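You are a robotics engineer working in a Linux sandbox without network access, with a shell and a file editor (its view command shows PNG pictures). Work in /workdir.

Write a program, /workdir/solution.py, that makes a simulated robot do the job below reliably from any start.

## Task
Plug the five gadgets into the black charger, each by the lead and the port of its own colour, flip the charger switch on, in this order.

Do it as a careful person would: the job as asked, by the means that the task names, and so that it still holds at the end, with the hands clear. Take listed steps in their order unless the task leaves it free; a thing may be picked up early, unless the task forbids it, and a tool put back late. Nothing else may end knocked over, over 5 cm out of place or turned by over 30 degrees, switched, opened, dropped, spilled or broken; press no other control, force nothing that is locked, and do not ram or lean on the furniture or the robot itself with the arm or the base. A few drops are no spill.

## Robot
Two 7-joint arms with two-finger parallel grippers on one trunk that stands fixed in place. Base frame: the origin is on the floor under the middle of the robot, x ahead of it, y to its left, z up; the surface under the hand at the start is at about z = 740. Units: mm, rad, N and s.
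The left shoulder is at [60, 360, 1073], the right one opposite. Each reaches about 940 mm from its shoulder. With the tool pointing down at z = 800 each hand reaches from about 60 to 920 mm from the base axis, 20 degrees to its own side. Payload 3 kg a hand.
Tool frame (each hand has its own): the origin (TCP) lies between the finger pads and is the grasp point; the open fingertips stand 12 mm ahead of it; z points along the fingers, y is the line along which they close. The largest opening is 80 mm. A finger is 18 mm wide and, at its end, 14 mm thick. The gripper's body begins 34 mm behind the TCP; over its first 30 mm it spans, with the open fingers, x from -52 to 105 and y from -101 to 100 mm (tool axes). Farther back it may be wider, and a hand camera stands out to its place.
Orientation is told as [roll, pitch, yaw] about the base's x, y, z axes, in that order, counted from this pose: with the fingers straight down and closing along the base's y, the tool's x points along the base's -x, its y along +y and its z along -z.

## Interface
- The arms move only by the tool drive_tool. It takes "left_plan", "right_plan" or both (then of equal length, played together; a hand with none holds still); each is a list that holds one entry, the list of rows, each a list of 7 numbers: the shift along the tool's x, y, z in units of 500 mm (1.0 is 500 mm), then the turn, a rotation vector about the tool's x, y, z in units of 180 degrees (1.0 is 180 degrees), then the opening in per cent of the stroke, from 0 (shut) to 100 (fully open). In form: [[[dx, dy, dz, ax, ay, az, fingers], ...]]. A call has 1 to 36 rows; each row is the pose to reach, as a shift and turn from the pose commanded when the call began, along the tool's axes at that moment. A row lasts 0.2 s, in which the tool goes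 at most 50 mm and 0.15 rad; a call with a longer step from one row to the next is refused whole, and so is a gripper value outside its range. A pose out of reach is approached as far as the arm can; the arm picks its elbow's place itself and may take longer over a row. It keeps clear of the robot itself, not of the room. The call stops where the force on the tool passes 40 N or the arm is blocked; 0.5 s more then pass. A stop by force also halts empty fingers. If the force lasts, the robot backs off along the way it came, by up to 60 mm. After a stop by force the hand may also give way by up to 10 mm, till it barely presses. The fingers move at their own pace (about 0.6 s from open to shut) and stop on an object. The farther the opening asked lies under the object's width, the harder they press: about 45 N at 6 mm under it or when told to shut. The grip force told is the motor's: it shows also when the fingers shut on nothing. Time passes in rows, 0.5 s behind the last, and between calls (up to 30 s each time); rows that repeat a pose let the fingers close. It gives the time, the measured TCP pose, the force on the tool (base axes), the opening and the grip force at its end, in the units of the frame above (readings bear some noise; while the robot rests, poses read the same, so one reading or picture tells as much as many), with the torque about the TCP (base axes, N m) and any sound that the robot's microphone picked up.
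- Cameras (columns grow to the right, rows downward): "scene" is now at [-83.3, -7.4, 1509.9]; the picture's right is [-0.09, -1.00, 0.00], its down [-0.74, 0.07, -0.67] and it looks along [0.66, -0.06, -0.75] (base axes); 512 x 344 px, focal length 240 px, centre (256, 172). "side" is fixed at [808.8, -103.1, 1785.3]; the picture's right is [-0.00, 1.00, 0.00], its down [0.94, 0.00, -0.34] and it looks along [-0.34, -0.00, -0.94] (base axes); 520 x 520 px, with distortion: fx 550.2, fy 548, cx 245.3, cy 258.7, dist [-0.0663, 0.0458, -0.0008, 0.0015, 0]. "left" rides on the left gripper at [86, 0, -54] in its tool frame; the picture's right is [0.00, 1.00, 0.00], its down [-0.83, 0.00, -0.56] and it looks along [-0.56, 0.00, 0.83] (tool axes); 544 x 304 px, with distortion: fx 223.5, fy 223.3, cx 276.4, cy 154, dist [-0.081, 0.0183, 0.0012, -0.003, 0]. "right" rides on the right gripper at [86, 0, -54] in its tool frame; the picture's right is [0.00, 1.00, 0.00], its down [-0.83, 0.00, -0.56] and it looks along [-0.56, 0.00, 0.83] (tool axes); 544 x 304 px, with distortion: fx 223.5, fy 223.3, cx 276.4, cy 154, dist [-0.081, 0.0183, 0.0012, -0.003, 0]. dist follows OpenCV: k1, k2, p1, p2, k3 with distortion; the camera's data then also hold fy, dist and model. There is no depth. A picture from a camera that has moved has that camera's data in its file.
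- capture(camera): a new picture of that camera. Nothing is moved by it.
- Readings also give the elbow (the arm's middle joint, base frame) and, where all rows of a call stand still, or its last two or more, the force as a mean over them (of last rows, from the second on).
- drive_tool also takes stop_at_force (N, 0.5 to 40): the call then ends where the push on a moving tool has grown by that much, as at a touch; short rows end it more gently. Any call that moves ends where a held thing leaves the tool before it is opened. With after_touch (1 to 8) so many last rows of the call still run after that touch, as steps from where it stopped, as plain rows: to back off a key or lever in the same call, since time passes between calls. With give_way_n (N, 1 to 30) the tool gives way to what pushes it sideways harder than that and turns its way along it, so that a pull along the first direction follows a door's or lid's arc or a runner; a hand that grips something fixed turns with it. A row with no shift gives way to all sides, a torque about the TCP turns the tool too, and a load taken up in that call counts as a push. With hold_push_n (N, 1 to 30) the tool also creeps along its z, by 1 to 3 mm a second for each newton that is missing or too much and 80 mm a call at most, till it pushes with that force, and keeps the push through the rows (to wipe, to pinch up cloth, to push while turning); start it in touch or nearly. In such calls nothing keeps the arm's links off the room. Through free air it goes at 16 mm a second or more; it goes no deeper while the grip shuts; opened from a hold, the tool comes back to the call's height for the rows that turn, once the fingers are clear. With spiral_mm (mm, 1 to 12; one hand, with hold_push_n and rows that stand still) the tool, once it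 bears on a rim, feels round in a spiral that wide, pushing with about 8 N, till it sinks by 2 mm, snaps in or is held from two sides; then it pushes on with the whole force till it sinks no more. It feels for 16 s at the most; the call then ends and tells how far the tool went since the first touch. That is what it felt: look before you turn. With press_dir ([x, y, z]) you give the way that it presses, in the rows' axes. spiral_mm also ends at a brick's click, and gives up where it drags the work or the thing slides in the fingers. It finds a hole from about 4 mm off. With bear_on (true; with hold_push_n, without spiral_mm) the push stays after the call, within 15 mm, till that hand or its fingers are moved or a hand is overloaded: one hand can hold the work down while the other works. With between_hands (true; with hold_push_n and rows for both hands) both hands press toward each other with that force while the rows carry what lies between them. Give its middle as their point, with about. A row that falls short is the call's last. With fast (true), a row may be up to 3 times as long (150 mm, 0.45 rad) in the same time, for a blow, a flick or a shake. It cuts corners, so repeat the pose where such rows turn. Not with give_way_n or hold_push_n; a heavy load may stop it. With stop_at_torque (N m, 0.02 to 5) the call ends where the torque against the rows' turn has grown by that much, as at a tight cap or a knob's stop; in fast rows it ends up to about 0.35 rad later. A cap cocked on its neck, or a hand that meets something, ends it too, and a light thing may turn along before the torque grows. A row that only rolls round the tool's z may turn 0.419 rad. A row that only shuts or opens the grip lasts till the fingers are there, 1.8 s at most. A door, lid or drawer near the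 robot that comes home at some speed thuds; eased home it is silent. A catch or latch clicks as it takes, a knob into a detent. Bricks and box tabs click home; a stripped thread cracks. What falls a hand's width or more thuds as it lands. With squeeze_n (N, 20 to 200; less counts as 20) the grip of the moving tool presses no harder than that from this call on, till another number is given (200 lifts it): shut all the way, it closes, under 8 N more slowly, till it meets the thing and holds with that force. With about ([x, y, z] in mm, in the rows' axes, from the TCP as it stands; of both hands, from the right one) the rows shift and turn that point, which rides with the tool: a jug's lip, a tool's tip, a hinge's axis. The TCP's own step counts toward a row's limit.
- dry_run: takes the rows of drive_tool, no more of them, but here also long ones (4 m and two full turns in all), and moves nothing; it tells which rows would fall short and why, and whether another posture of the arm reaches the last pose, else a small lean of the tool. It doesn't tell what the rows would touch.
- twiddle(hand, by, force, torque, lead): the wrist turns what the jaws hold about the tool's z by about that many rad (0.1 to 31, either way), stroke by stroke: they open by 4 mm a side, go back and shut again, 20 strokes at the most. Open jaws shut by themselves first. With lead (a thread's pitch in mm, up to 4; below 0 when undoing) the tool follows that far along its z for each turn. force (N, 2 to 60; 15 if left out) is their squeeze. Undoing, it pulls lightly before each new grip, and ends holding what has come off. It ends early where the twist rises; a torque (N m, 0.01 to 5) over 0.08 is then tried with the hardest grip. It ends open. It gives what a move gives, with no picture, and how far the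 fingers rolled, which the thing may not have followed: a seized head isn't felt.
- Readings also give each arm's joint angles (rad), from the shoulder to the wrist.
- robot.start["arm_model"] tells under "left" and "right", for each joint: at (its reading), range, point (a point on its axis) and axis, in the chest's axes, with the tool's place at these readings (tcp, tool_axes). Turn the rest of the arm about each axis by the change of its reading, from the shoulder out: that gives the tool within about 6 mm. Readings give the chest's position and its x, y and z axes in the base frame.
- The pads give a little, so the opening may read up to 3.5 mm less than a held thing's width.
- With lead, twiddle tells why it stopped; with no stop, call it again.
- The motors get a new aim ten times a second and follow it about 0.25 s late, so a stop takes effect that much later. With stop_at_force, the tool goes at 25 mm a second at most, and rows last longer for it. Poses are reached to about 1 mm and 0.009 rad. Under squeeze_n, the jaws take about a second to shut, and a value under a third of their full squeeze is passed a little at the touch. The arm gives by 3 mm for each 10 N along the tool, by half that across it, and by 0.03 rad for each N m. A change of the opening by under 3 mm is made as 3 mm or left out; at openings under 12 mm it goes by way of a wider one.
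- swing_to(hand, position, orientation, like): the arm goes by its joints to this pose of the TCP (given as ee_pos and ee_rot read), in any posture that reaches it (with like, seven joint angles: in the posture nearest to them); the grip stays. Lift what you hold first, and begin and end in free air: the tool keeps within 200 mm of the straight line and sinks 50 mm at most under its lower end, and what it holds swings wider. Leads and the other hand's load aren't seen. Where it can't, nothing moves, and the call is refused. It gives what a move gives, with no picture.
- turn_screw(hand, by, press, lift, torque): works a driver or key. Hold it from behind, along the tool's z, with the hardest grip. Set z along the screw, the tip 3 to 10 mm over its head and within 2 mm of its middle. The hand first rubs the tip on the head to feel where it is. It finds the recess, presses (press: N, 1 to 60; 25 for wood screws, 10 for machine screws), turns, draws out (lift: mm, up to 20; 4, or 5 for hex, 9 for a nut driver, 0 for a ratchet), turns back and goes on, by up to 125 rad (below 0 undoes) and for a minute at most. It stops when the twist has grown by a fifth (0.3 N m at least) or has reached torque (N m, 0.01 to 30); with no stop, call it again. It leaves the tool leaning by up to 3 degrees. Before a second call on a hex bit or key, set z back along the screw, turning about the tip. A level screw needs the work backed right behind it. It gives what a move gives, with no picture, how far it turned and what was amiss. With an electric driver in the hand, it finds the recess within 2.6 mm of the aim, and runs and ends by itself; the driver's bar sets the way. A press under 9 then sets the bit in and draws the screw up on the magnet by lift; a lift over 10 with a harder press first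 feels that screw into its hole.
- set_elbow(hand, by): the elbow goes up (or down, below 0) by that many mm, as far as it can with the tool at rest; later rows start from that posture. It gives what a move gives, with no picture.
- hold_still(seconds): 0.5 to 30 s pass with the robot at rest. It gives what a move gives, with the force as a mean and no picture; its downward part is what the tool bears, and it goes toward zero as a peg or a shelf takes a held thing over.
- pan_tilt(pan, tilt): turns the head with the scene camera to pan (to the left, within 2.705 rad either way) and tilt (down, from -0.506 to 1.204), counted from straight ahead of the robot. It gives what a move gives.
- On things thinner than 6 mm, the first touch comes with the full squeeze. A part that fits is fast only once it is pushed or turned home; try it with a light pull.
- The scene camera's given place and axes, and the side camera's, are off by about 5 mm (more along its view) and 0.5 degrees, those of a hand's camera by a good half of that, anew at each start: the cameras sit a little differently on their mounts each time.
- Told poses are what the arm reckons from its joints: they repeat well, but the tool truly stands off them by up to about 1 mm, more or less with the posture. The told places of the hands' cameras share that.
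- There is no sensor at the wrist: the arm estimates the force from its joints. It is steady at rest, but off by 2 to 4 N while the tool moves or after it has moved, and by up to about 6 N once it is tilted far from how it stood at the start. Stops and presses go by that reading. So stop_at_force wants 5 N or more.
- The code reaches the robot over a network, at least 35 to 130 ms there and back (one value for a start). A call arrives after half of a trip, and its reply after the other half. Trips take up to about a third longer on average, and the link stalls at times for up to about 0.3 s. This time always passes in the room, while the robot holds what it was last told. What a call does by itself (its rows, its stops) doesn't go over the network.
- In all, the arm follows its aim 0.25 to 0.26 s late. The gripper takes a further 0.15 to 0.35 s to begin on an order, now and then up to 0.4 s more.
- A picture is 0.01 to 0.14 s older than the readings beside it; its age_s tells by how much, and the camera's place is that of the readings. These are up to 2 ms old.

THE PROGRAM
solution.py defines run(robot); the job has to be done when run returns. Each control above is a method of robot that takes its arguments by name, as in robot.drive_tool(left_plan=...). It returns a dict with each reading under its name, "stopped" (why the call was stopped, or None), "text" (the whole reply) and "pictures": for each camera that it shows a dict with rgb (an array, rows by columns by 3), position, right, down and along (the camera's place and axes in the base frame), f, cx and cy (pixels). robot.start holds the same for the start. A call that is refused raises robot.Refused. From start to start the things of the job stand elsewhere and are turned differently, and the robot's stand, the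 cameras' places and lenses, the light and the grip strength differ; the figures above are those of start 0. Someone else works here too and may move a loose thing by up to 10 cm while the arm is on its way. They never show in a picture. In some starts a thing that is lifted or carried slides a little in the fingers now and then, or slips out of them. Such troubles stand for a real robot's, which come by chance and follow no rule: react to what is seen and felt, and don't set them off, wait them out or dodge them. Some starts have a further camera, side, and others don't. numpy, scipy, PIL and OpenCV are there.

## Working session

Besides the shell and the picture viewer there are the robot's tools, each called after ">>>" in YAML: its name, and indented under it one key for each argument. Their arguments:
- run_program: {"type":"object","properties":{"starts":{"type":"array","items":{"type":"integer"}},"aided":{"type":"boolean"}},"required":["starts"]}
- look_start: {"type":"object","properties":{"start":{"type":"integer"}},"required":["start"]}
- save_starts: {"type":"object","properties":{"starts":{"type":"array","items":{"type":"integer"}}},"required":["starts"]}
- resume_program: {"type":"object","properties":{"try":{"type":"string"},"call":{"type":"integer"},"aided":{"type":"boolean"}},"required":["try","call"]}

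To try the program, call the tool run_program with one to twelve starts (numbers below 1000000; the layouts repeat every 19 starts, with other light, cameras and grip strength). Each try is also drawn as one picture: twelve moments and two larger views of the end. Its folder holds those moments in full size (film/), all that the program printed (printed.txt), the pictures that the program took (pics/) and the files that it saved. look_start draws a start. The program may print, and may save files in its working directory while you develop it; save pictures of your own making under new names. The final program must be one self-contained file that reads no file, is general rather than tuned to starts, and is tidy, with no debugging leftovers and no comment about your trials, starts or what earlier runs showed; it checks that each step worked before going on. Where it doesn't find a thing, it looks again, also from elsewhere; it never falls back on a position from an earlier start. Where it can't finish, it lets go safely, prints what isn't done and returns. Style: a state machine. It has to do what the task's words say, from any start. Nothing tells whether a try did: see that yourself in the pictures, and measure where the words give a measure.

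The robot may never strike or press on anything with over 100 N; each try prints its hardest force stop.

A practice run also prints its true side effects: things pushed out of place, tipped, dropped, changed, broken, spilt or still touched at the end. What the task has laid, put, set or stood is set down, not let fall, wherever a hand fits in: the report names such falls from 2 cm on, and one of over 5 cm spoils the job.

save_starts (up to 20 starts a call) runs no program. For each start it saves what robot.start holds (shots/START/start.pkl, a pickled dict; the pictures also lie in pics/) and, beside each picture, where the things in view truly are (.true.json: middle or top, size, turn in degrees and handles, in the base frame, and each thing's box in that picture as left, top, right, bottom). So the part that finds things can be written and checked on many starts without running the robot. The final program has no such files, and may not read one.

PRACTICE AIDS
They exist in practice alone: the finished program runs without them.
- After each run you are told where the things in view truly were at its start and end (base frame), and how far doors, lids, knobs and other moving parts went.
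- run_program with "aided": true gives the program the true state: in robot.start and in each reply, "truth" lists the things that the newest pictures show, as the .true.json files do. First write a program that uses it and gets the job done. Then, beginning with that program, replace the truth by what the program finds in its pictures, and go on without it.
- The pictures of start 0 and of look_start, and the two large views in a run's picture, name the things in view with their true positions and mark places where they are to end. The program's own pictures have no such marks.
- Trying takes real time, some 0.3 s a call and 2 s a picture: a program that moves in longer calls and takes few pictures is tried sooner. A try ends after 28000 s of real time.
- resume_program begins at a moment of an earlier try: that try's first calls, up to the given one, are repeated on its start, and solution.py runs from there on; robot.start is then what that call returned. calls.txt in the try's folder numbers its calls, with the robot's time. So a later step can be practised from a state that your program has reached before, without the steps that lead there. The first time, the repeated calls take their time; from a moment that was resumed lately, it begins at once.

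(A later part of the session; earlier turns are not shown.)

```bash
cd /workdir && wc -l src/*.py && cat src/a_head.py src/b_geom.py src/c_shapes.py
```

```text
   28 src/a_head.py
   72 src/b_geom.py
   93 src/c_shapes.py
  260 src/d_view.py
  156 src/e_fit.py
  207 src/f_arm.py
  269 src/g_room.py
  351 src/h_plan.py
  536 src/i_job.py
 1972 total
"""Plug five gadgets into a charger, each by the lead of its colour, then switch it on.

The program is a state machine (class Job):

    SURVEY -> ARRANGE -> PLUG -> INSPECT -> SWITCH -> CONFIRM -> done

Everything is located with the hand cameras, by fitting models of the things to colour
maps. Each gadget is first backed against the batten, which takes the push of its plug.
Plugs are held from behind, with the hand leaning so that it clears the tall gadgets.

Units are mm, N and degrees. Each thing has a frame on the table: for a gadget or the
charger it lies under the port, with u pointing into the port, v to the left and z up; for
a plug it lies under the middle of the body, with u pointing along the pin.
"""
import itertools
from collections import Counter
from dataclasses import astuple, dataclass, replace
from functools import cached_property, lru_cache, partial

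import cv2
import numpy as np
from scipy.optimize import least_squares, linear_sum_assignment, nnls
from scipy.spatial.transform import Rotation

HANDS = ("left", "right")
COLOURS = ("red", "pink", "yellow", "green", "blue")
UP = np.array([0.0, 0.0, 1.0])


# --------------------------------------------------------------------------- geometry

def heading(yaw):
    return np.array([np.cos(np.radians(yaw)), np.sin(np.radians(yaw)), 0.0])


def wrap(angle):
    return (angle + 180.0) % 360.0 - 180.0


def ramp(x, zero, one):
    return np.clip((x - zero) / (one - zero), 0.0, 1.0)


def box(u0, u1, v0, v1, z0, z1):
    return np.array(list(itertools.product((u0, u1), (v0, v1), (z0, z1))), float)


def rounded(u0, u1, v0, v1, z0, z1, radius):
    """Points on the corners of a box with rounded edges."""
    core = box(u0 + radius, u1 - radius, v0 + radius, v1 - radius, z0 + radius, z1 - radius)
    ways = box(0, 1, 0, 1, 0, 1)[1:]
    ways /= np.linalg.norm(ways, axis=1, keepdims=True)
    return (core[:, None] + radius * box(-1, 1, -1, 1, -1, 1)[:, None] * ways).reshape(-1, 3)


@dataclass(frozen=True)
class Frame:
    """An upright frame on the table."""
    x: float
    y: float
    z: float
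    yaw: float

    @classmethod
    def at(cls, point, yaw):
        return cls(*map(float, point), float(yaw))

    @cached_property
    def origin(self):
        return np.array([self.x, self.y, self.z])

    @cached_property
    def axes(self):
        return np.column_stack([heading(self.yaw), heading(self.yaw + 90), UP])

    def to_base(self, points):
        return np.asarray(points, float) @ self.axes.T + self.origin

    def to_local(self, points):
        return (np.asarray(points, float) - self.origin) @ self.axes

    def shifted(self, du=0.0, dv=0.0, turn=0.0):
        return Frame.at(self.to_base([du, dv, 0.0]), self.yaw + turn)

    def distance(self, other):
        return float(np.hypot(self.x - other.x, self.y - other.y))



def grid(*axes):
    """Every combination of the values along the axes, as points."""
    return np.stack(np.meshgrid(*axes, indexing="ij"), axis=-1).astype(float)


def surface(limits, spacing=12.0):
    """Points all over the faces of a box."""
    limits = np.reshape(limits, (3, 2))
    points = grid(*[np.linspace(low, high, int((high - low) / spacing) + 2)
                    for low, high in limits]).reshape(-1, 3)
    return points[(points[:, :, None] == limits).any(axis=(1, 2))]


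# --------------------------------------------------------------------------- shapes

PORT_HEIGHT = 27.8
RING = (6.1, 12.0)                   # inner and outer radius of a port's ring
PAD = (9.5, -5.5, 9.4, 8.75)         # a pad's front, rear, depth and half width

SOCKETS = np.arange(-2, 3) * 38.0    # v of the charger's ports
SWITCH = np.array([43.4, -70.3, 60.0])
CHARGER = ((0, 76, -101, 101, 0, 55), (28, 58, -81, -60, 55, 63), (41, 64, -128, 128, 0, 8))
BATTEN = (87, 106, -468, 468, 0, 42)  # in the charger's frame
TABLE_FRONT, TABLE_HALF = -342.0, 650.0

PLUG_HALF, PLUG_AXIS, PIN = 14.0, 6.0, 9.0
PLUG_BODY = rounded(-PLUG_HALF, PLUG_HALF, -6, 6, 0, 12, 2.0)
SEATED_PLUG = (-42, 0, -6, 6, 15, PORT_HEIGHT + 6)  # in its port's frame
PLUG_TAIL = np.vstack([box(-14, -14, -3.5, 3.5, 2.5, 9.5), box(-25, -25, -2.5, 2.5, 3.5, 8.5)])


@dataclass(frozen=True)
class Gadget:
    """A gadget: its coloured base, the boxes (u, v and z limits) of what stands on it, how
    it is held from above, and its side of the charger."""
    depth: float
    width: float
    height: float
    upper: tuple
    hold: tuple                      # the point between the pads
    hold_width: float
    hold_yaws: tuple                 # 0: the pads take its sides, 90: its front and back
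    side: int

    @cached_property
    def base(self):
        return rounded(*self.boxes[0], 6.3)

    @cached_property
    def boxes(self):
        return ((0, self.depth, -self.width / 2, self.width / 2, 0, self.height),) + self.upper

    @cached_property
    def points(self):
        return np.vstack([surface(limits) for limits in self.boxes])


GADGETS = {
    "blue": Gadget(88, 83, 50, ((40, 86, -40, 40, 50, 144), (10, 34, 4, 28, 50, 150),
                                (-6, 26, 12, 20, 150, 212), (12, 34, -30, -8, 50, 57)),
                   (63, -14, 128), 46, (90,), 1),
    "pink": Gadget(77, 72, 49, ((23, 63, -19, 19, 49, 168), (7, 42, -20, 20, 128, 170)),
                   (38, 0, 149), 40, (0,), 1),
    "yellow": Gadget(70.5, 84, 128, ((-4, 0, -34, 34, 50, 66),), (35.3, 0, 111), 70.5, (90,), -1),
    "green": Gadget(75, 70, 49, ((8, 68, -27, 27, 49, 150), (-18, 68, -17, 17, 148, 169)),
                    (37, 0, 160), 34, (0,), -1),
    "red": Gadget(78, 78, 45, ((33, 47, -7, 7, 45, 100), (33, 47, -49, 49, 122, 174),
                               (33, 47, -42, 42, 106, 190), (33, 47, -26, 26, 99, 197)),
                  (40, 0, 183), 12, (90, 55, 125, 40, 140), -1),
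}


@dataclass(frozen=True)
class Lead:
    """A lead: how far its bend is from its plugs when it lies doubled, the lane in which it
    waits for its turn (the bend's u and v in the charger's frame, and the way the plugs point),
    and which end goes in first."""
    half: float
    lane: tuple
    charger_first: bool

    @property
    def reach(self):
        return 2 * self.half - 120


# In the order in which they are plugged in.
LEADS = {
    "pink": Lead(211, (-305, -25, 25), False),
    "blue": Lead(260, (-308, -255, 45), False),
    "yellow": Lead(234, (-120, 620, -90), True),
    "red": Lead(294, (-205, 625, -90), True),
    "green": Lead(245, (-288, 550, -90), True),
}


def finger_solids(opening):
    solids = []
    for side in (-1, 1):
        def slab(half, near, far, z):
            return box(-half, half, side * (opening / 2 + near), side * (opening / 2 + far), z, z)
        solids += [np.vstack([slab(9, 0, 14, 10), slab(9, 0, 15, -6)]),
                   np.vstack([slab(9, 7, 17, -5), slab(11, 17, 28, -34)])]
    return solids
```

```bash
cd /workdir && cat src/g_room.py
```

```text
# --------------------------------------------------------------------------- the room

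@dataclass(frozen=True)
class Port:
    colour: str
    on_charger: bool

    def __str__(self):
        return f"the {self.colour} " + ("port of the charger" if self.on_charger else "gadget")


PORTS = [Port(colour, on_charger) for colour, lead in LEADS.items()
         for on_charger in (lead.charger_first, not lead.charger_first)]


def seat_in(frame):
    """The frame of a plug that is home in the port with this frame."""
    return Frame.at(frame.to_base([-PLUG_HALF, 0, PORT_HEIGHT - PLUG_AXIS]), frame.yaw)


class Chart:
    """A map of the leads on the table, as they were last seen from above."""
    CELL = 1.5

    def __init__(self, charger):
        self.frame = charger
        self.local = grid(np.arange(TABLE_FRONT + 9, 0, self.CELL),
                          np.arange(8 - TABLE_HALF, TABLE_HALF - 8, self.CELL), [3])[:, :, 0]
        self.points = charger.to_base(self.local)
        self.leads = {colour: np.zeros(self.points.shape[:2], np.float32) for colour in COLOURS}
        self.update([], [])

    def update(self, views, screens):
        """Take each place from the view that shows it most steeply."""
        least = np.full(self.points.shape[:2], 1.4)
        for view, screen in zip(views, screens):
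            sight = view.origin - self.points
            slant = np.linalg.norm(sight[..., :2], axis=2) / sight[..., 2]
            shown = view.sample(~screen, self.points) > 0.9
            best = shown & (slant < least)
            least[best] = slant[best]
            for colour, layer in view.cords(self.points, shown).items():
                self.leads[colour][best] = layer[best]
        self.cords = np.max(list(self.leads.values()), axis=0)
        self.bulk = self.thick(self.cords)

    @staticmethod
    def thick(layer):
        """What is left of a layer without its single cords."""
        return cv2.morphologyEx(layer, cv2.MORPH_OPEN,
                                cv2.getStructuringElement(cv2.MORPH_ELLIPSE, (7, 7)))

    def sample(self, layer, points):
        cells = ((self.frame.to_local(points) - self.local[0, 0])[..., :2] / self.CELL).round()
        cells = cells.astype(int)
        return layer[tuple(np.moveaxis(cells.clip(0, np.subtract(layer.shape, 1)), -1, 0))]

    def trace(self, colour):
        """The points of a lead, without stray patches of its colour."""
        shown = cv2.blur(self.leads[colour], (2, 2)) > 0.45
        _, parts = cv2.connectedComponents(cv2.dilate(shown.astype(np.uint8), np.ones((17, 17))))
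        sizes = np.bincount(parts[shown], minlength=parts.max() + 1)
        return self.points[shown & (sizes[parts] > max(40, 0.2 * sizes.max()))]

    def clutter(self, colour, points):
        """How much of the leads lies around points; the given colour counts less."""
        layer = cv2.GaussianBlur(self.cords - 0.75 * self.leads[colour], (0, 0), 21 / self.CELL)
        return self.sample(layer, points)


class Room:
    """What is known of the things on the table, and the space that they take."""

    def __init__(self):
        self.table = 740.0
        self.charger = None
        self.gadgets = {}
        self.backed = {}
        self.sockets = {}
        self.plugged = set()
        self.chart = None

    def things(self):
        """For each thing its frame and its boxes, the plugs in it included."""
        things = {colour: (frame, GADGETS[colour].boxes) for colour, frame in self.gadgets.items()}
        if self.charger:
            things.update(charger=(self.charger, CHARGER), batten=(self.charger, (BATTEN,)))
        for port in self.plugged:
            name, v = ("charger", self.sockets[port.colour]) if port.on_charger else (port.colour, 0)
            frame, boxes = things[name]
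            things[name] = frame, boxes + (tuple(np.add(SEATED_PLUG, (0, 0, v, v, 0, 0))),)
        return things

    def frame(self, port):
        if port.on_charger:
            return self.charger.shifted(dv=self.sockets[port.colour])
        return self.gadgets[port.colour]

    def seat(self, port):
        return seat_in(self.frame(port))

    def slot(self, colour, v, gap=0.0):
        """The frame of a gadget that stands with its back to the batten."""
        return self.charger.shifted(BATTEN[0] - GADGETS[colour].depth - gap, v)

    def stance(self, colour):
        """A gadget's gap to the batten, the v of its back, and its turn."""
        frame = self.gadgets[colour]
        u, v, _ = self.charger.to_local(frame.to_base([GADGETS[colour].depth, 0, 0]))
        return BATTEN[0] - u, v, wrap(frame.yaw - self.charger.yaw)

    def is_backed(self, colour):
        """Whether a gadget still stands where it was felt to meet the batten."""
        frame, felt = self.gadgets[colour], self.backed.get(colour)
        return felt is not None and frame.distance(felt) < 7 and abs(wrap(frame.yaw - felt.yaw)) < 6

    def clearance(self, points, radii=0.0, without=()):
        """How far balls stay from the nearest thing; below zero if they are in it."""
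        radii = np.broadcast_to(radii, len(points))
        low = points[:, 2] - radii < self.table + 250
        points, radii, least = points[low], radii[low], 30.0
        for name, (frame, boxes) in self.things().items():
            if name in without:
                continue
            local, limits = frame.to_local(points), np.reshape(boxes, (-1, 3, 2))
            near = (np.maximum(limits[..., 0].min(axis=0) - local, local - limits[..., 1].max(axis=0))
                    .max(axis=1) - radii < least)
            if near.any():
                out = np.maximum(limits[:, None, :, 0] - local[near],
                                 local[near] - limits[:, None, :, 1])
                distance = np.linalg.norm(out.clip(0), axis=2) + out.max(axis=2).clip(None, 0)
                least = min(least, float((distance - radii[near]).min()))
        return least

    def hand_clearance(self, arm, poses, opening, without=(), fingers=True):
        path = poses[:1] + between(poses, 20, 10)
        points, radii = map(np.concatenate, zip(*[arm.balls(pose, opening, fingers)
                                                  for pose in path]))
        lowest = min(np.min(hand_points(0)[1] @ pose.rotation[2]) + pose.z for pose in path)
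        return min(self.clearance(points, radii, without), lowest - self.table - 8)

    def gadget_clearance(self, colour, frames, without=()):
        points = np.vstack([frame.to_base(GADGETS[colour].points) for frame in frames])
        return self.clearance(points, without=(colour, *without))

    def screen(self, view, point=None, without=()):
        """Mask of what the fingers and the things cover; with a point, only of those things
        that may stand in front of it."""
        solids = []
        for name, (frame, boxes) in self.things().items():
            for limits in boxes[name in without:]:
                if point is not None and name not in without:
                    ends = frame.to_local([view.origin, point])[:, :2]
                    if ((ends < limits[0:4:2]).all(axis=0) | (ends > limits[1:4:2]).all(axis=0)).any():
                        continue
                if limits[1] > 0 or point is None:
                    solids.append(frame.to_base(box(*limits)))
        return view.cover(solids, grow=1) | ~view.clear

    def fit_gadget(self, views, colour, frame, reaches=(10, 5, 2, 1)):
        """Fit a gadget from a guess. Keeps the fit, and returns the share that is confirmed."""
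        self.gadgets[colour] = frame
        middle = frame.to_base([GADGETS[colour].depth / 2, 0, 0])
        screens = [self.screen(view, middle, (colour,)) for view in views]
        self.gadgets[colour], confirmed = fit_outline(views, frame, [GADGETS[colour].base], colour,
                                                      screens, reaches)
        return confirmed

    def in_sight(self, views, colour):
        """Whether any of the views has a good part of a gadget's place in sight."""
        frame = self.gadgets[colour]
        face = frame.to_base(grid([0], np.linspace(-30, 30, 7), np.linspace(5, 40, 5))[0])
        return any(view.sample(~self.screen(view, frame.origin, (colour,)), face).mean() > 0.8
                   for view in views)

    def still_there(self, views, colour):
        """Whether a gadget stands where it was. If it has only shifted, its frame follows."""
        known = self.gadgets[colour]
        confirmed = self.fit_gadget(views, colour, known, (8, 4, 2))
        fit = self.gadgets[colour]
        if confirmed < 0.5 or (fit.distance(known) < 6 and abs(wrap(fit.yaw - known.yaw)) < 5):
            self.gadgets[colour] = known
        return confirmed >= 0.5

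    def find_gadgets(self, views):
        """Find the gadgets that aren't where they were. Returns those that aren't found."""
        lost = [colour for colour in COLOURS
                if not (colour in self.gadgets and self.still_there(views, colour))]
        places = grid(np.arange(350, 1080, 6), np.arange(-700, 700, 6), [self.table])[:, :, 0]
        for colour in lost:
            votes, looks = 0, 1
            for view, height in itertools.product(views, (12, 40)):
                paint = cv2.morphologyEx(view.paint[colour], cv2.MORPH_OPEN, np.ones((4, 4)))
                votes = votes + view.sample(paint * view.clear, places + height * UP)
                looks = looks + view.sample(view.clear, places + height * UP)
            middle = places.reshape(-1, 3)[np.argmax(cv2.blur(votes / looks, (9, 9)))]
            self.gadgets[colour] = Frame.at(middle, 0).shifted(-GADGETS[colour].depth / 2)
        return [colour for colour in lost if self.search_gadget(views, colour) < 0.35]

    def search_gadget(self, views, colour):
        """Fit a gadget from guesses around its rough place, and keep the best."""
        rough, half, fits = self.gadgets[colour], GADGETS[colour].depth / 2, []
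        for du, dv in ((0, 0), (18, 0), (-18, 0), (0, 18), (0, -18)):
            for turn in (-28, 0, 28):
                self.fit_gadget(views, colour, rough.shifted(half + du, dv, turn).shifted(-half),
                                (14, 8, 4))
                fits.append((self.fit_gadget(views, colour, self.gadgets[colour], (3, 1.5)),
                             self.gadgets[colour]))
            confirmed, self.gadgets[colour] = max(fits, key=lambda fit: fit[0])
            if confirmed > 0.55:
                break
        return confirmed

    def read_rings(self, view):
        """Learn the v of the charger's port of each colour. True if all the rings show clearly."""
        angles = np.linspace(0, 2 * np.pi, 12, endpoint=False)
        ring = np.column_stack([0 * angles, 9 * np.cos(angles), 9 * np.sin(angles) + PORT_HEIGHT])
        points = self.charger.to_base(ring + np.outer(SOCKETS, [0, 1, 0])[:, None])
        shares = np.array([view.sample(view.paint[colour], points).mean(axis=1) for colour in COLOURS])
        colours, order = linear_sum_assignment(shares, maximize=True)
        if np.sum(shares[colours, order] > 0.3) >= 4:
            self.sockets = dict(zip(COLOURS, SOCKETS[order]))
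        return bool(self.sockets)

    def plugs_in(self, view, colour, centre, radius):
        """The plugs that lie on the table near a point, as (score, frame)."""
        return [(score, frame) for score, frame
                in find_plugs(view, colour, self.screen(view), centre, radius) if score > 0.55]

    def chart_leads(self, views, afresh=False):
        if afresh:
            self.chart = Chart(self.charger)
        self.chart.update(views, [self.screen(view) for view in views])

    def loose_plugs(self, views, colour):
        """The frames of as many plugs on the table as are still to go in, if they show."""
        middle = np.array([550, 0, self.table])
        plugs = distinct([plug for view in views for plug in self.plugs_in(view, colour, middle, 650)])
        return [frame for _, frame in plugs[:2 - len(self.anchors(colour))]]

    def lane(self, colour):
        """The frame of the bend of a lead that lies in its lane."""
        return self.charger.shifted(*LEADS[colour].lane)

    def in_lane(self, colour):
        u, v, _ = self.lane(colour).to_local(self.chart.trace(colour)).T
        return len(u) > 0 and np.mean((np.abs(v) < 55) & (u < LEADS[colour].half + 110)) > 0.9

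    def lane_clutter(self, colour):
        """How much of the other leads lies in a lead's lane."""
        points = self.lane(colour).to_base(grid(np.arange(-20, LEADS[colour].half + 40, 2),
                                                np.arange(-40, 41, 2), [0]))
        return self.chart.sample(self.chart.cords - self.chart.leads[colour], points).mean()

    def anchors(self, colour):
        """The frames of the ports in which a lead is plugged."""
        return [self.frame(port) for port in self.plugged if port.colour == colour]

    def shows_plug(self, views, port):
        """Whether a plug stands out of a port in all the views that show the place."""
        points = self.seat(port).to_base(grid(np.arange(-20, -1, 2), (-2.5, 0, 2.5), [PLUG_AXIS]))
        shares = []
        for view in views:
            shown = view.sample(view.clear & ~view.foreign(port.colour), points) > 0.9
            if shown.mean() > 0.4:
                shares.append(view.sample(view.paint[port.colour], points)[shown].mean())
        return bool(shares) and min(shares) > 0.6
```

```bash
cd /workdir && cat src/h_plan.py
```

```text
# --------------------------------------------------------------------------- planning

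PLUG_OPENING, PUSH_OPENING = 24.0, 36.0
PUSH_LEAN, PUSH_HEIGHT = 40.0, 38.0
PUSH_TIP = 12 * np.sin(np.radians(PUSH_LEAN)) + 9 * np.cos(np.radians(PUSH_LEAN))
LAYING_RUN, CORD = 80.0, 4.0
PORT_SIGHTS = ((-70, 0, 130), (-50, 0, 66), (-60, 22, 95), (-60, -22, 95), (-95, 0, 80))


@dataclass(frozen=True)
class Grasp:
    """How the hand stands to a plug: its angles, and how far along the plug and above the
    table the fingertips are."""
    lean: float
    roll: float = 0.0
    turn: float = 0.0
    along: float = -5.0
    lift: float = 1.0

    @cached_property
    def tips(self):
        half = PLUG_OPENING / 2 + 14
        return box(-9, 9, -half, half, 12, 12) @ Pose(0, 0, 0, self.turn, self.lean,
                                                      self.roll).rotation.T

    def ground(self, near):
        """Points beside the plug, from this far off its middle out to the fingers' backs."""
        across = np.arange(near, PLUG_OPENING / 2 + 15, 1.5)
        return grid(self.along + np.arange(-10, 11, 2), np.r_[-across, across], [3]).reshape(-1, 3)

    def pose(self, plug):
        u, v, _ = self.tips.mean(axis=0)
        return Pose.at(plug.to_base([self.along - u, -v, self.lift - self.tips[:, 2].min()]),
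                       plug.yaw + self.turn, self.lean, self.roll)


FIRM_GRASPS = [Grasp(24), Grasp(28, along=-8), Grasp(17)]
ANY_GRASPS = [Grasp(lean, roll, turn, along) for roll in (0, 10, -10, 20, -20)
              for turn in (0, 180) for lean in (15, 0) for along in (-3, 4, -10)]
CORD_GRASPS = [Grasp(lean, 0, turn, 0, 0.3) for lean in (0, 15, 28) for turn in (0, 180)]


class Planner:
    """Finds moves that the arms can make without touching what they shouldn't."""

    def __init__(self, room, arms):
        self.room, self.arms = room, arms

    def nearer_first(self, point):
        return sorted(self.arms, key=lambda arm: -arm.side * point[1])

    def fits(self, arm, poses, opening, margin, **options):
        return (max(map(arm.strain, poses)) < 0.994
                and self.room.hand_clearance(arm, poses, opening, **options) >= margin)

    def fitting(self, arm, poses, opening, margin=12):
        return [pose for pose in poses if self.fits(arm, [pose], opening, margin)]

    def routes(self, arm, goal, opening):
        """Free paths to a pose, the shortest first."""
        room, ends = self.room, [arm.aim, arm.wound(goal)]
        margin = min([11] + [room.hand_clearance(arm, [pose], opening) for pose in ends]) - 1
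        front = room.charger.x if room.charger else np.inf
        paths = {}
        for height, back in itertools.product((0, 130, 200, 290), (-np.inf, 110, 170)):
            limit = front - back if back > 0 else np.inf
            paths[tuple(replace(pose.at_least(room.table + height), x=min(pose.x, limit))
                        for pose in ends)] = None
        for path in sorted(([ends[0], *middle, ends[1]] for middle in paths),
                           key=lambda path: len(between(path, 10, 90))):
            if room.hand_clearance(arm, path, opening) >= margin:
                yield path[1:]

    def drift(self, colour):
        """The v at which a push brings a gadget to the batten, and how far it can be steered."""
        gap, v, turn = self.room.stance(colour)
        return v + max(gap, 0) * np.tan(np.radians(turn / 2)), 0.15 * gap + 4 if gap > -8 else -1

    def slots(self):
        """For each gadget the v at which it is to be backed: all in a row beside the charger, as
        near as can be to where a push brings them, with more room for those that are carried."""
        room, slots = self.room, {}
        for side in (1, -1):
            row = sorted((colour for colour in COLOURS if side * GADGETS[colour].side > 0),
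                         key=lambda colour: LEADS[colour].half)
            natural, play = np.transpose([self.drift(colour) for colour in row])
            halves = np.array([GADGETS[colour].width / 2 + 2 for colour in row])
            packed = CHARGER[2][3] + 2 * np.cumsum(halves) - halves
            spare = BATTEN[3] - 28 - packed[-1]
            weights = np.array([5.0 if room.is_backed(colour) else 1.0 for colour in row])
            weights[(play < 0) | (side * natural < packed - play)] = 0.05
            gaps, _ = nnls(np.tri(len(row)) * weights[:, None],
                           np.clip(side * natural - packed, 0, spare) * weights)
            gaps = np.append(gaps, spare - gaps.sum())
            for k, colour in enumerate(row):
                if abs(packed[k] + gaps[:k + 1].sum() - side * natural[k]) > max(play[k], 0):
                    margin = min(28, (gaps[k] + gaps[k + 1]) / 2)
                    gaps[k:k + 2] += np.clip(0, margin - gaps[k], gaps[k + 1] - margin) * np.array([1, -1])
                slots[colour] = side * (packed[k] + gaps[:k + 1].sum())
        return slots

    def gadget_sights(self, arm, colour):
        frame = self.room.gadgets[colour]
        return self.fitting(arm, [
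            Pose.at(Frame.at(frame.origin, yaw).to_base(point), yaw, lean)
            for yaw in (frame.yaw, 0) for point, lean in (
                ((-85, 0, 150), 0), ((-70, 0, 200), -5), ((-60, 0, 260), -15), ((-150, 0, 260), 0))], 80)

    def stages(self, colour, v):
        """Where a gadget may be set down: before its slot or, on the way, behind the batten."""
        room = self.room
        gaps = [8, 20] + [BATTEN[0] - BATTEN[1] - GADGETS[colour].depth - 5] * int(
            room.stance(colour)[0] < -8)
        frames = [room.slot(colour, v, gap) for gap in gaps]
        if abs(room.stance(colour)[1] - v) < 4 and abs(room.stance(colour)[2]) < 4:
            return frames[:1] if frames[0].distance(room.gadgets[colour]) > 8 else []
        return frames

    def push(self, arm, colour, v):
        """Poses in which the fingertips push a gadget's face toward its slot, as far as its
        neighbours leave room for the hand, and about how far it then still has to go."""
        room, depth = self.room, GADGETS[colour].depth
        natural, play = self.drift(colour)
        if abs(v - natural) > play:
            return None
        backs = [frame.shifted(depth) for frame in (room.gadgets[colour], room.slot(colour, v))]
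        backs = [Pose.at(back.origin, back.yaw) for back in backs]
        frames = [Frame.at(back.position, back.yaw).shifted(-depth)
                  for back in backs[:1] + between(backs, 4, 2)]
        if room.gadget_clearance(colour, frames, without=("batten",)) < -2:
            return None
        poses = [Pose.at(frame.to_base([-PUSH_TIP, 0, PUSH_HEIGHT]), frame.yaw, PUSH_LEAN)
                 for frame in [frames[0].shifted(-12)] + frames]
        poses.insert(0, poses[0].moved(40 * UP - 20 * heading(poses[0].yaw)))
        clear = list(itertools.takewhile(
            lambda pose: self.fits(arm, [pose], PUSH_OPENING, 2, without=(colour,)), poses))
        return (clear, 4 * (len(poses) - len(clear))) if len(clear) >= min(len(poses), 6) else None

    def carry(self, arm, colour, goal):
        """Poses in which a gadget is approached from above, gripped, carried and set down."""
        gadget, start = GADGETS[colour], self.room.gadgets[colour]
        for hold_yaw, lean, flip in itertools.product(
                gadget.hold_yaws, (0, 12, -12, 24, -24, 28, 34, 40), (0, 180)):
            grip = arm.wound(Pose.at(start.to_base(gadget.hold), start.yaw + hold_yaw + flip, lean))
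            turn = goal.yaw - start.yaw + gadget.hold_yaws[0] - hold_yaw
            end = Pose.at(goal.to_base(gadget.hold), grip.yaw + turn, lean)
            if all(self.fits(arm, [pose.moved(45 * UP), pose], 80, 2, without=without)
                   for pose, without in ((grip, ()), (end, (colour,)))):
                if path := self.carrying_path(arm, colour, grip, end, goal):
                    return [grip.moved(45 * UP), grip] + path
        return None

    def carrying_path(self, arm, colour, grip, end, goal):
        """A path with one corner on which the hand and the gadget in it stay clear: the lowest
        with ample room, or else with the most."""
        def clearance(*poses):
            return self.room.gadget_clearance(colour, [
                self.held(colour, pose, goal.yaw - end.yaw) for pose in between(poses, 8, 5)])

        corners = [end] + [
            replace(grip, x=grip.x + ahead * (end.x - grip.x), y=y + wide,
                    yaw=grip.yaw + turned * (end.yaw - grip.yaw))
            for wide in (0, -20, 20) for ahead, y in ((0, end.y), (1, grip.y), (0.35, end.y))
            for turned in (1, 0.5, 0)]
        options = []
        for lift, corner in itertools.product((16, 56, 70), corners):
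            path = [pose.moved(lift * UP) for pose in (grip, corner, end)]
            at_ends = min(clearance(path[0], path[0]), clearance(path[2], path[2]))
            if at_ends > -2 and clearance(path[2], end) > 0:
                room = clearance(*path)
                if room > min(4, at_ends) - 1 and self.fits(arm, path, 80, 3, without=(colour,)):
                    options.append((room, path + [end]))
                    if room > min(14, at_ends) - 1:
                        break
        return max(options, key=lambda option: option[0])[1] if options else None

    @staticmethod
    def held(colour, pose, turn):
        """The frame of a gadget in the hand, which it is turned from by this much."""
        yaw = pose.yaw + turn
        return Frame.at(pose.position - Frame(0, 0, 0, yaw).to_base(GADGETS[colour].hold), yaw)

    def can_take(self, arm, grasp, plug):
        pose = grasp.pose(plug)
        return self.fits(arm, [pose.moved(50 * UP), pose], PLUG_OPENING, 3)

    def can_insert(self, arm, grasp, port):
        seat = self.room.seat(port)
        home = grasp.pose(seat)
        return self.fits(arm, [grasp.pose(seat.shifted(-25)), home,
                               home.moved(-45 * home.rotation[:, 2])], PLUG_OPENING, 1.5)

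    def firm_grasp(self, arm, plug, port):
        """A grasp in which an arm can take a plug and put it in a port, or None."""
        seat = self.room.seat(port)
        for grasp in FIRM_GRASPS:
            turn = arm.wound(grasp.pose(plug)).yaw - arm.wound(grasp.pose(seat)).yaw
            if (abs(turn) < 150 and self.can_insert(arm, grasp, port)
                    and self.can_take(arm, grasp, plug)):
                return grasp
        return None

    def loose_grasps(self, arm, plug):
        """Grasps in which an arm can move a plug, with no other plug under its fingers; those
        with the least cord there first. The fingers shut above any cord."""
        chart, options = self.room.chart, []
        for grasp in ANY_GRASPS:
            if chart.sample(chart.bulk, plug.to_base(grasp.ground(13))).mean() < 0.03:
                cords = chart.sample(chart.cords, plug.to_base(grasp.ground(10))).mean()
                turn = arm.twist(grasp.pose(plug)) - arm.twist(Pose(0, 0, 0, grasp.turn))
                options.append((200 * cords + abs(grasp.roll) + 0.2 * grasp.turn
                                + 0.5 * max(abs(turn) - 180, 0),
                                replace(grasp, lift=CORD + 0.3) if cords > 0.02 else grasp))
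        return (grasp for _, grasp in sorted(options, key=lambda option: option[0])
                if self.can_take(arm, grasp, plug))

    def lies_free(self, plug):
        """Whether no lead lies across a plug or where the fingers have to go."""
        chart = self.room.chart

        def covered(points):
            return np.sum(chart.sample(chart.cords, plug.to_base(points)) > 0.5) > 2

        return not (covered(FIRM_GRASPS[0].ground(10.5)) or all(
            covered(grid(np.arange(-20, 27, 1.5), (10.5 * side, 12 * side), [3])) for side in (-1, 1)))

    def plug_sights(self, arm, plug):
        yaws = sorted((plug.yaw, plug.yaw + 180, 0), key=lambda yaw: abs(
            arm.twist(Pose(0, 0, 0, yaw))) > 135)
        return self.fitting(arm, [
            Pose.at(plug.origin + ahead * heading(yaw) + height * UP, yaw, lean)
            for ahead, height, lean in ((45, 80, -5), (45, 130, -10), (10, 110, 10), (70, 250, -25))
            for yaw in yaws], PLUG_OPENING, 8)

    def within_lead(self, colour, frame):
        return all(frame.distance(anchor) < LEADS[colour].reach for anchor in self.room.anchors(colour))

    def resting_places(self, port, point, run):
        """Clear places for a plug with a run of its cord behind it, the best first. A hand can put
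        the plug in its port from there even if its lead turns it somewhat."""
        room, options = self.room, []
        places = room.charger.to_base(
            grid(np.arange(-290, -79, 15), np.arange(-360, 331, 15), [0]).reshape(-1, 3))
        costs = (4000 * room.chart.clutter(port.colour, places)
                 + 0.25 * np.linalg.norm(places - room.frame(port).origin, axis=1))
        for yaw in (-55, -30, 0, 30, 55):
            ways = places - run * heading(yaw) - point
            bends = np.abs(wrap(np.degrees(np.arctan2(ways[:, 1], ways[:, 0])) - yaw))
            options += [(cost, Frame.at(place, yaw)) for cost, place in zip(
                costs + 0.15 * np.linalg.norm(ways, axis=1) + 0.2 * bends, places)]
        takers = [taker for taker in self.arms
                  if any(self.can_insert(taker, firm, port) for firm in FIRM_GRASPS)]
        for _, place in sorted(options, key=lambda option: option[0]):
            behind, turned = place.shifted(-run), [place.shifted(turn=turn) for turn in (-25, 25)]
            if (room.charger.to_local(behind.origin)[0] > TABLE_FRONT + 20
                    and self.within_lead(port.colour, place) and self.within_lead(port.colour, behind)
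                    and any(all(taker.strain(FIRM_GRASPS[1].pose(frame)) < 0.97 for frame in turned)
                            and self.firm_grasp(taker, place, port) for taker in takers)):
                yield place

    def resting_place(self, arm, grasp, plug, port):
        """Where the hand can lay a plug that it holds, or None."""
        return next((place for place in self.resting_places(port, plug.origin, LAYING_RUN)
                     if self.can_take(arm, grasp, place)
                     and self.can_take(arm, grasp, place.shifted(-LAYING_RUN))), None)

    def loose_points(self, colour):
        """The points of a lead, except where it hangs from a port."""
        points = self.room.chart.trace(colour)
        for anchor in self.room.anchors(colour):
            u, v, _ = anchor.to_local(points).T
            points = points[(u < -110) | (np.abs(v) > 35)]
        return points

    def hiding_place(self, colour, turn):
        """Where a plug that doesn't show may be: by turns where its lead is thickest, and where
        it is nearest to the gadgets or the table's edge."""
        chart, points = self.room.chart, self.loose_points(colour)
        if turn % 2:
            score = np.abs(chart.frame.to_local(points)[:, 0] - TABLE_FRONT / 2)
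        else:
            score = chart.sample(cv2.blur(chart.leads[colour], (11, 11)), points)
        return points[np.argmax(score)] if len(points) else None

    def cord_spots(self, colour, end, distance):
        """Frames along a cord where it lies alone, about a distance from an end; the best first."""
        chart, points, options = self.room.chart, self.loose_points(colour)[::2], []
        points = points[chart.frame.to_local(points)[:, 0] > TABLE_FRONT + 18]
        for yaw in range(-90, 90, 15):
            on, beside = (points[:, None] + Frame(0, 0, 0, yaw).to_base(offsets) * [1, 1, 0]
                          for offsets in (grid(np.arange(-9, 10, 3), [0], [0]).reshape(-1, 3),
                                          CORD_GRASPS[0].ground(8)))
            costs = (np.abs(np.linalg.norm(points - end, axis=1) - distance)
                     - 100 * chart.sample(chart.leads[colour], on).mean(axis=1)
                     + 900 * chart.sample(chart.cords + 2 * chart.bulk, beside).mean(axis=1))
            options += [(cost, Frame(*point[:2], self.room.table, yaw))
                        for cost, point in zip(costs, points)]
        return [spot for _, spot in sorted(options, key=lambda option: option[0])[:240:2]]

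    def hoists(self, arm, spot, end, length, goal, way):
        """Grasps and paths by which a cord, pinched at a spot, is peeled off the table till a
        length of it hangs free, and is laid out again, pointing a way, with the pinch at a goal."""
        def arc(pose, foot):
            return [Pose.at(pose.position + (1 - np.cos(angle)) * (foot - pose.position) * [1, 1, 0]
                            + np.sin(angle) * (length + spare) * UP, pose.yaw, pose.lean)
                    for angle, spare in zip(np.radians([25, 55, 90]), (-30, -15, 35))]

        for grasp in CORD_GRASPS:
            first, last = (arm.wound(grasp.pose(frame)) for frame in (spot, goal))
            down = arc(last, goal.origin + length * heading(way))[::-1] + [last.moved(5 * UP)]
            if (abs(first.yaw - last.yaw) < 170 and self.can_take(arm, grasp, spot)
                    and self.fits(arm, down, PLUG_OPENING, 3)):
                for share in (0.9, 0.5, 0.1):
                    path = arc(first, spot.origin + share * (end - spot.origin)) + down
                    if self.fits(arm, [first] + path, 0, 3):
                        yield grasp, spot, path
                        break

    def lane_hoists(self, arm, colour, plugs):
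        """Ways to lift a whole lead by its bend and lay it in its lane."""
        half, lane = LEADS[colour].half, self.room.lane(colour)
        middle = self.room.chart.trace(colour).mean(axis=0)
        for spot in self.cord_spots(colour, plugs, half + 10):
            length = 2 * half + 30 - min(np.linalg.norm(spot.origin - plugs), half)
            across = lane.shifted(turn=-90 * np.sign(spot.to_local(middle)[1]))
            yield from self.hoists(arm, spot, plugs, length, across, lane.yaw)

    def end_hoists(self, arm, port, end):
        """Ways to lift a plug by its cord and lay it in the open."""
        places = list(itertools.islice(self.resting_places(port, end, 100), 0, 40, 8))
        for spot, place in itertools.product(self.cord_spots(port.colour, end, 70)[::4], places):
            length = np.linalg.norm(spot.origin - end) + 30
            along = place.shifted(PLUG_HALF - length, turn=180 * (spot.to_local(end)[0] < 0))
            if self.room.charger.to_local(along.origin)[0] > TABLE_FRONT + 15:
                yield from self.hoists(arm, spot, end, length, along, place.yaw)

    def switch_press(self):
        """The arm and the pose in which the shut fingers touch only the switch's far end."""
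        point, options = self.room.charger.to_base(SWITCH + [10, 0, 2]), []
        for arm, yaw, lean in itertools.product(self.arms, (0, -30, -45, -60, -90, 90),
                                                (-24, -12, 12, 24, 32)):
            pose = Pose(0, 0, 0, yaw, lean)
            tips = box(-9, 9, -14, 14, 12, 12) @ pose.rotation.T
            tips = tips[tips[:, 2] < tips[:, 2].min() + 1]
            pose = pose.moved(point - tips[tips[:, 0] < tips[:, 0].min() + 1].mean(axis=0))
            if arm.strain(pose) < 0.98:
                room = self.room.hand_clearance(arm, [pose.moved(30 * UP), pose], 0, fingers=False)
                options.append((min(room, 15) - 0.1 * abs(lean) - 20 * arm.strain(pose), arm, pose))
        return max(options, key=lambda option: option[0])[1:]
```

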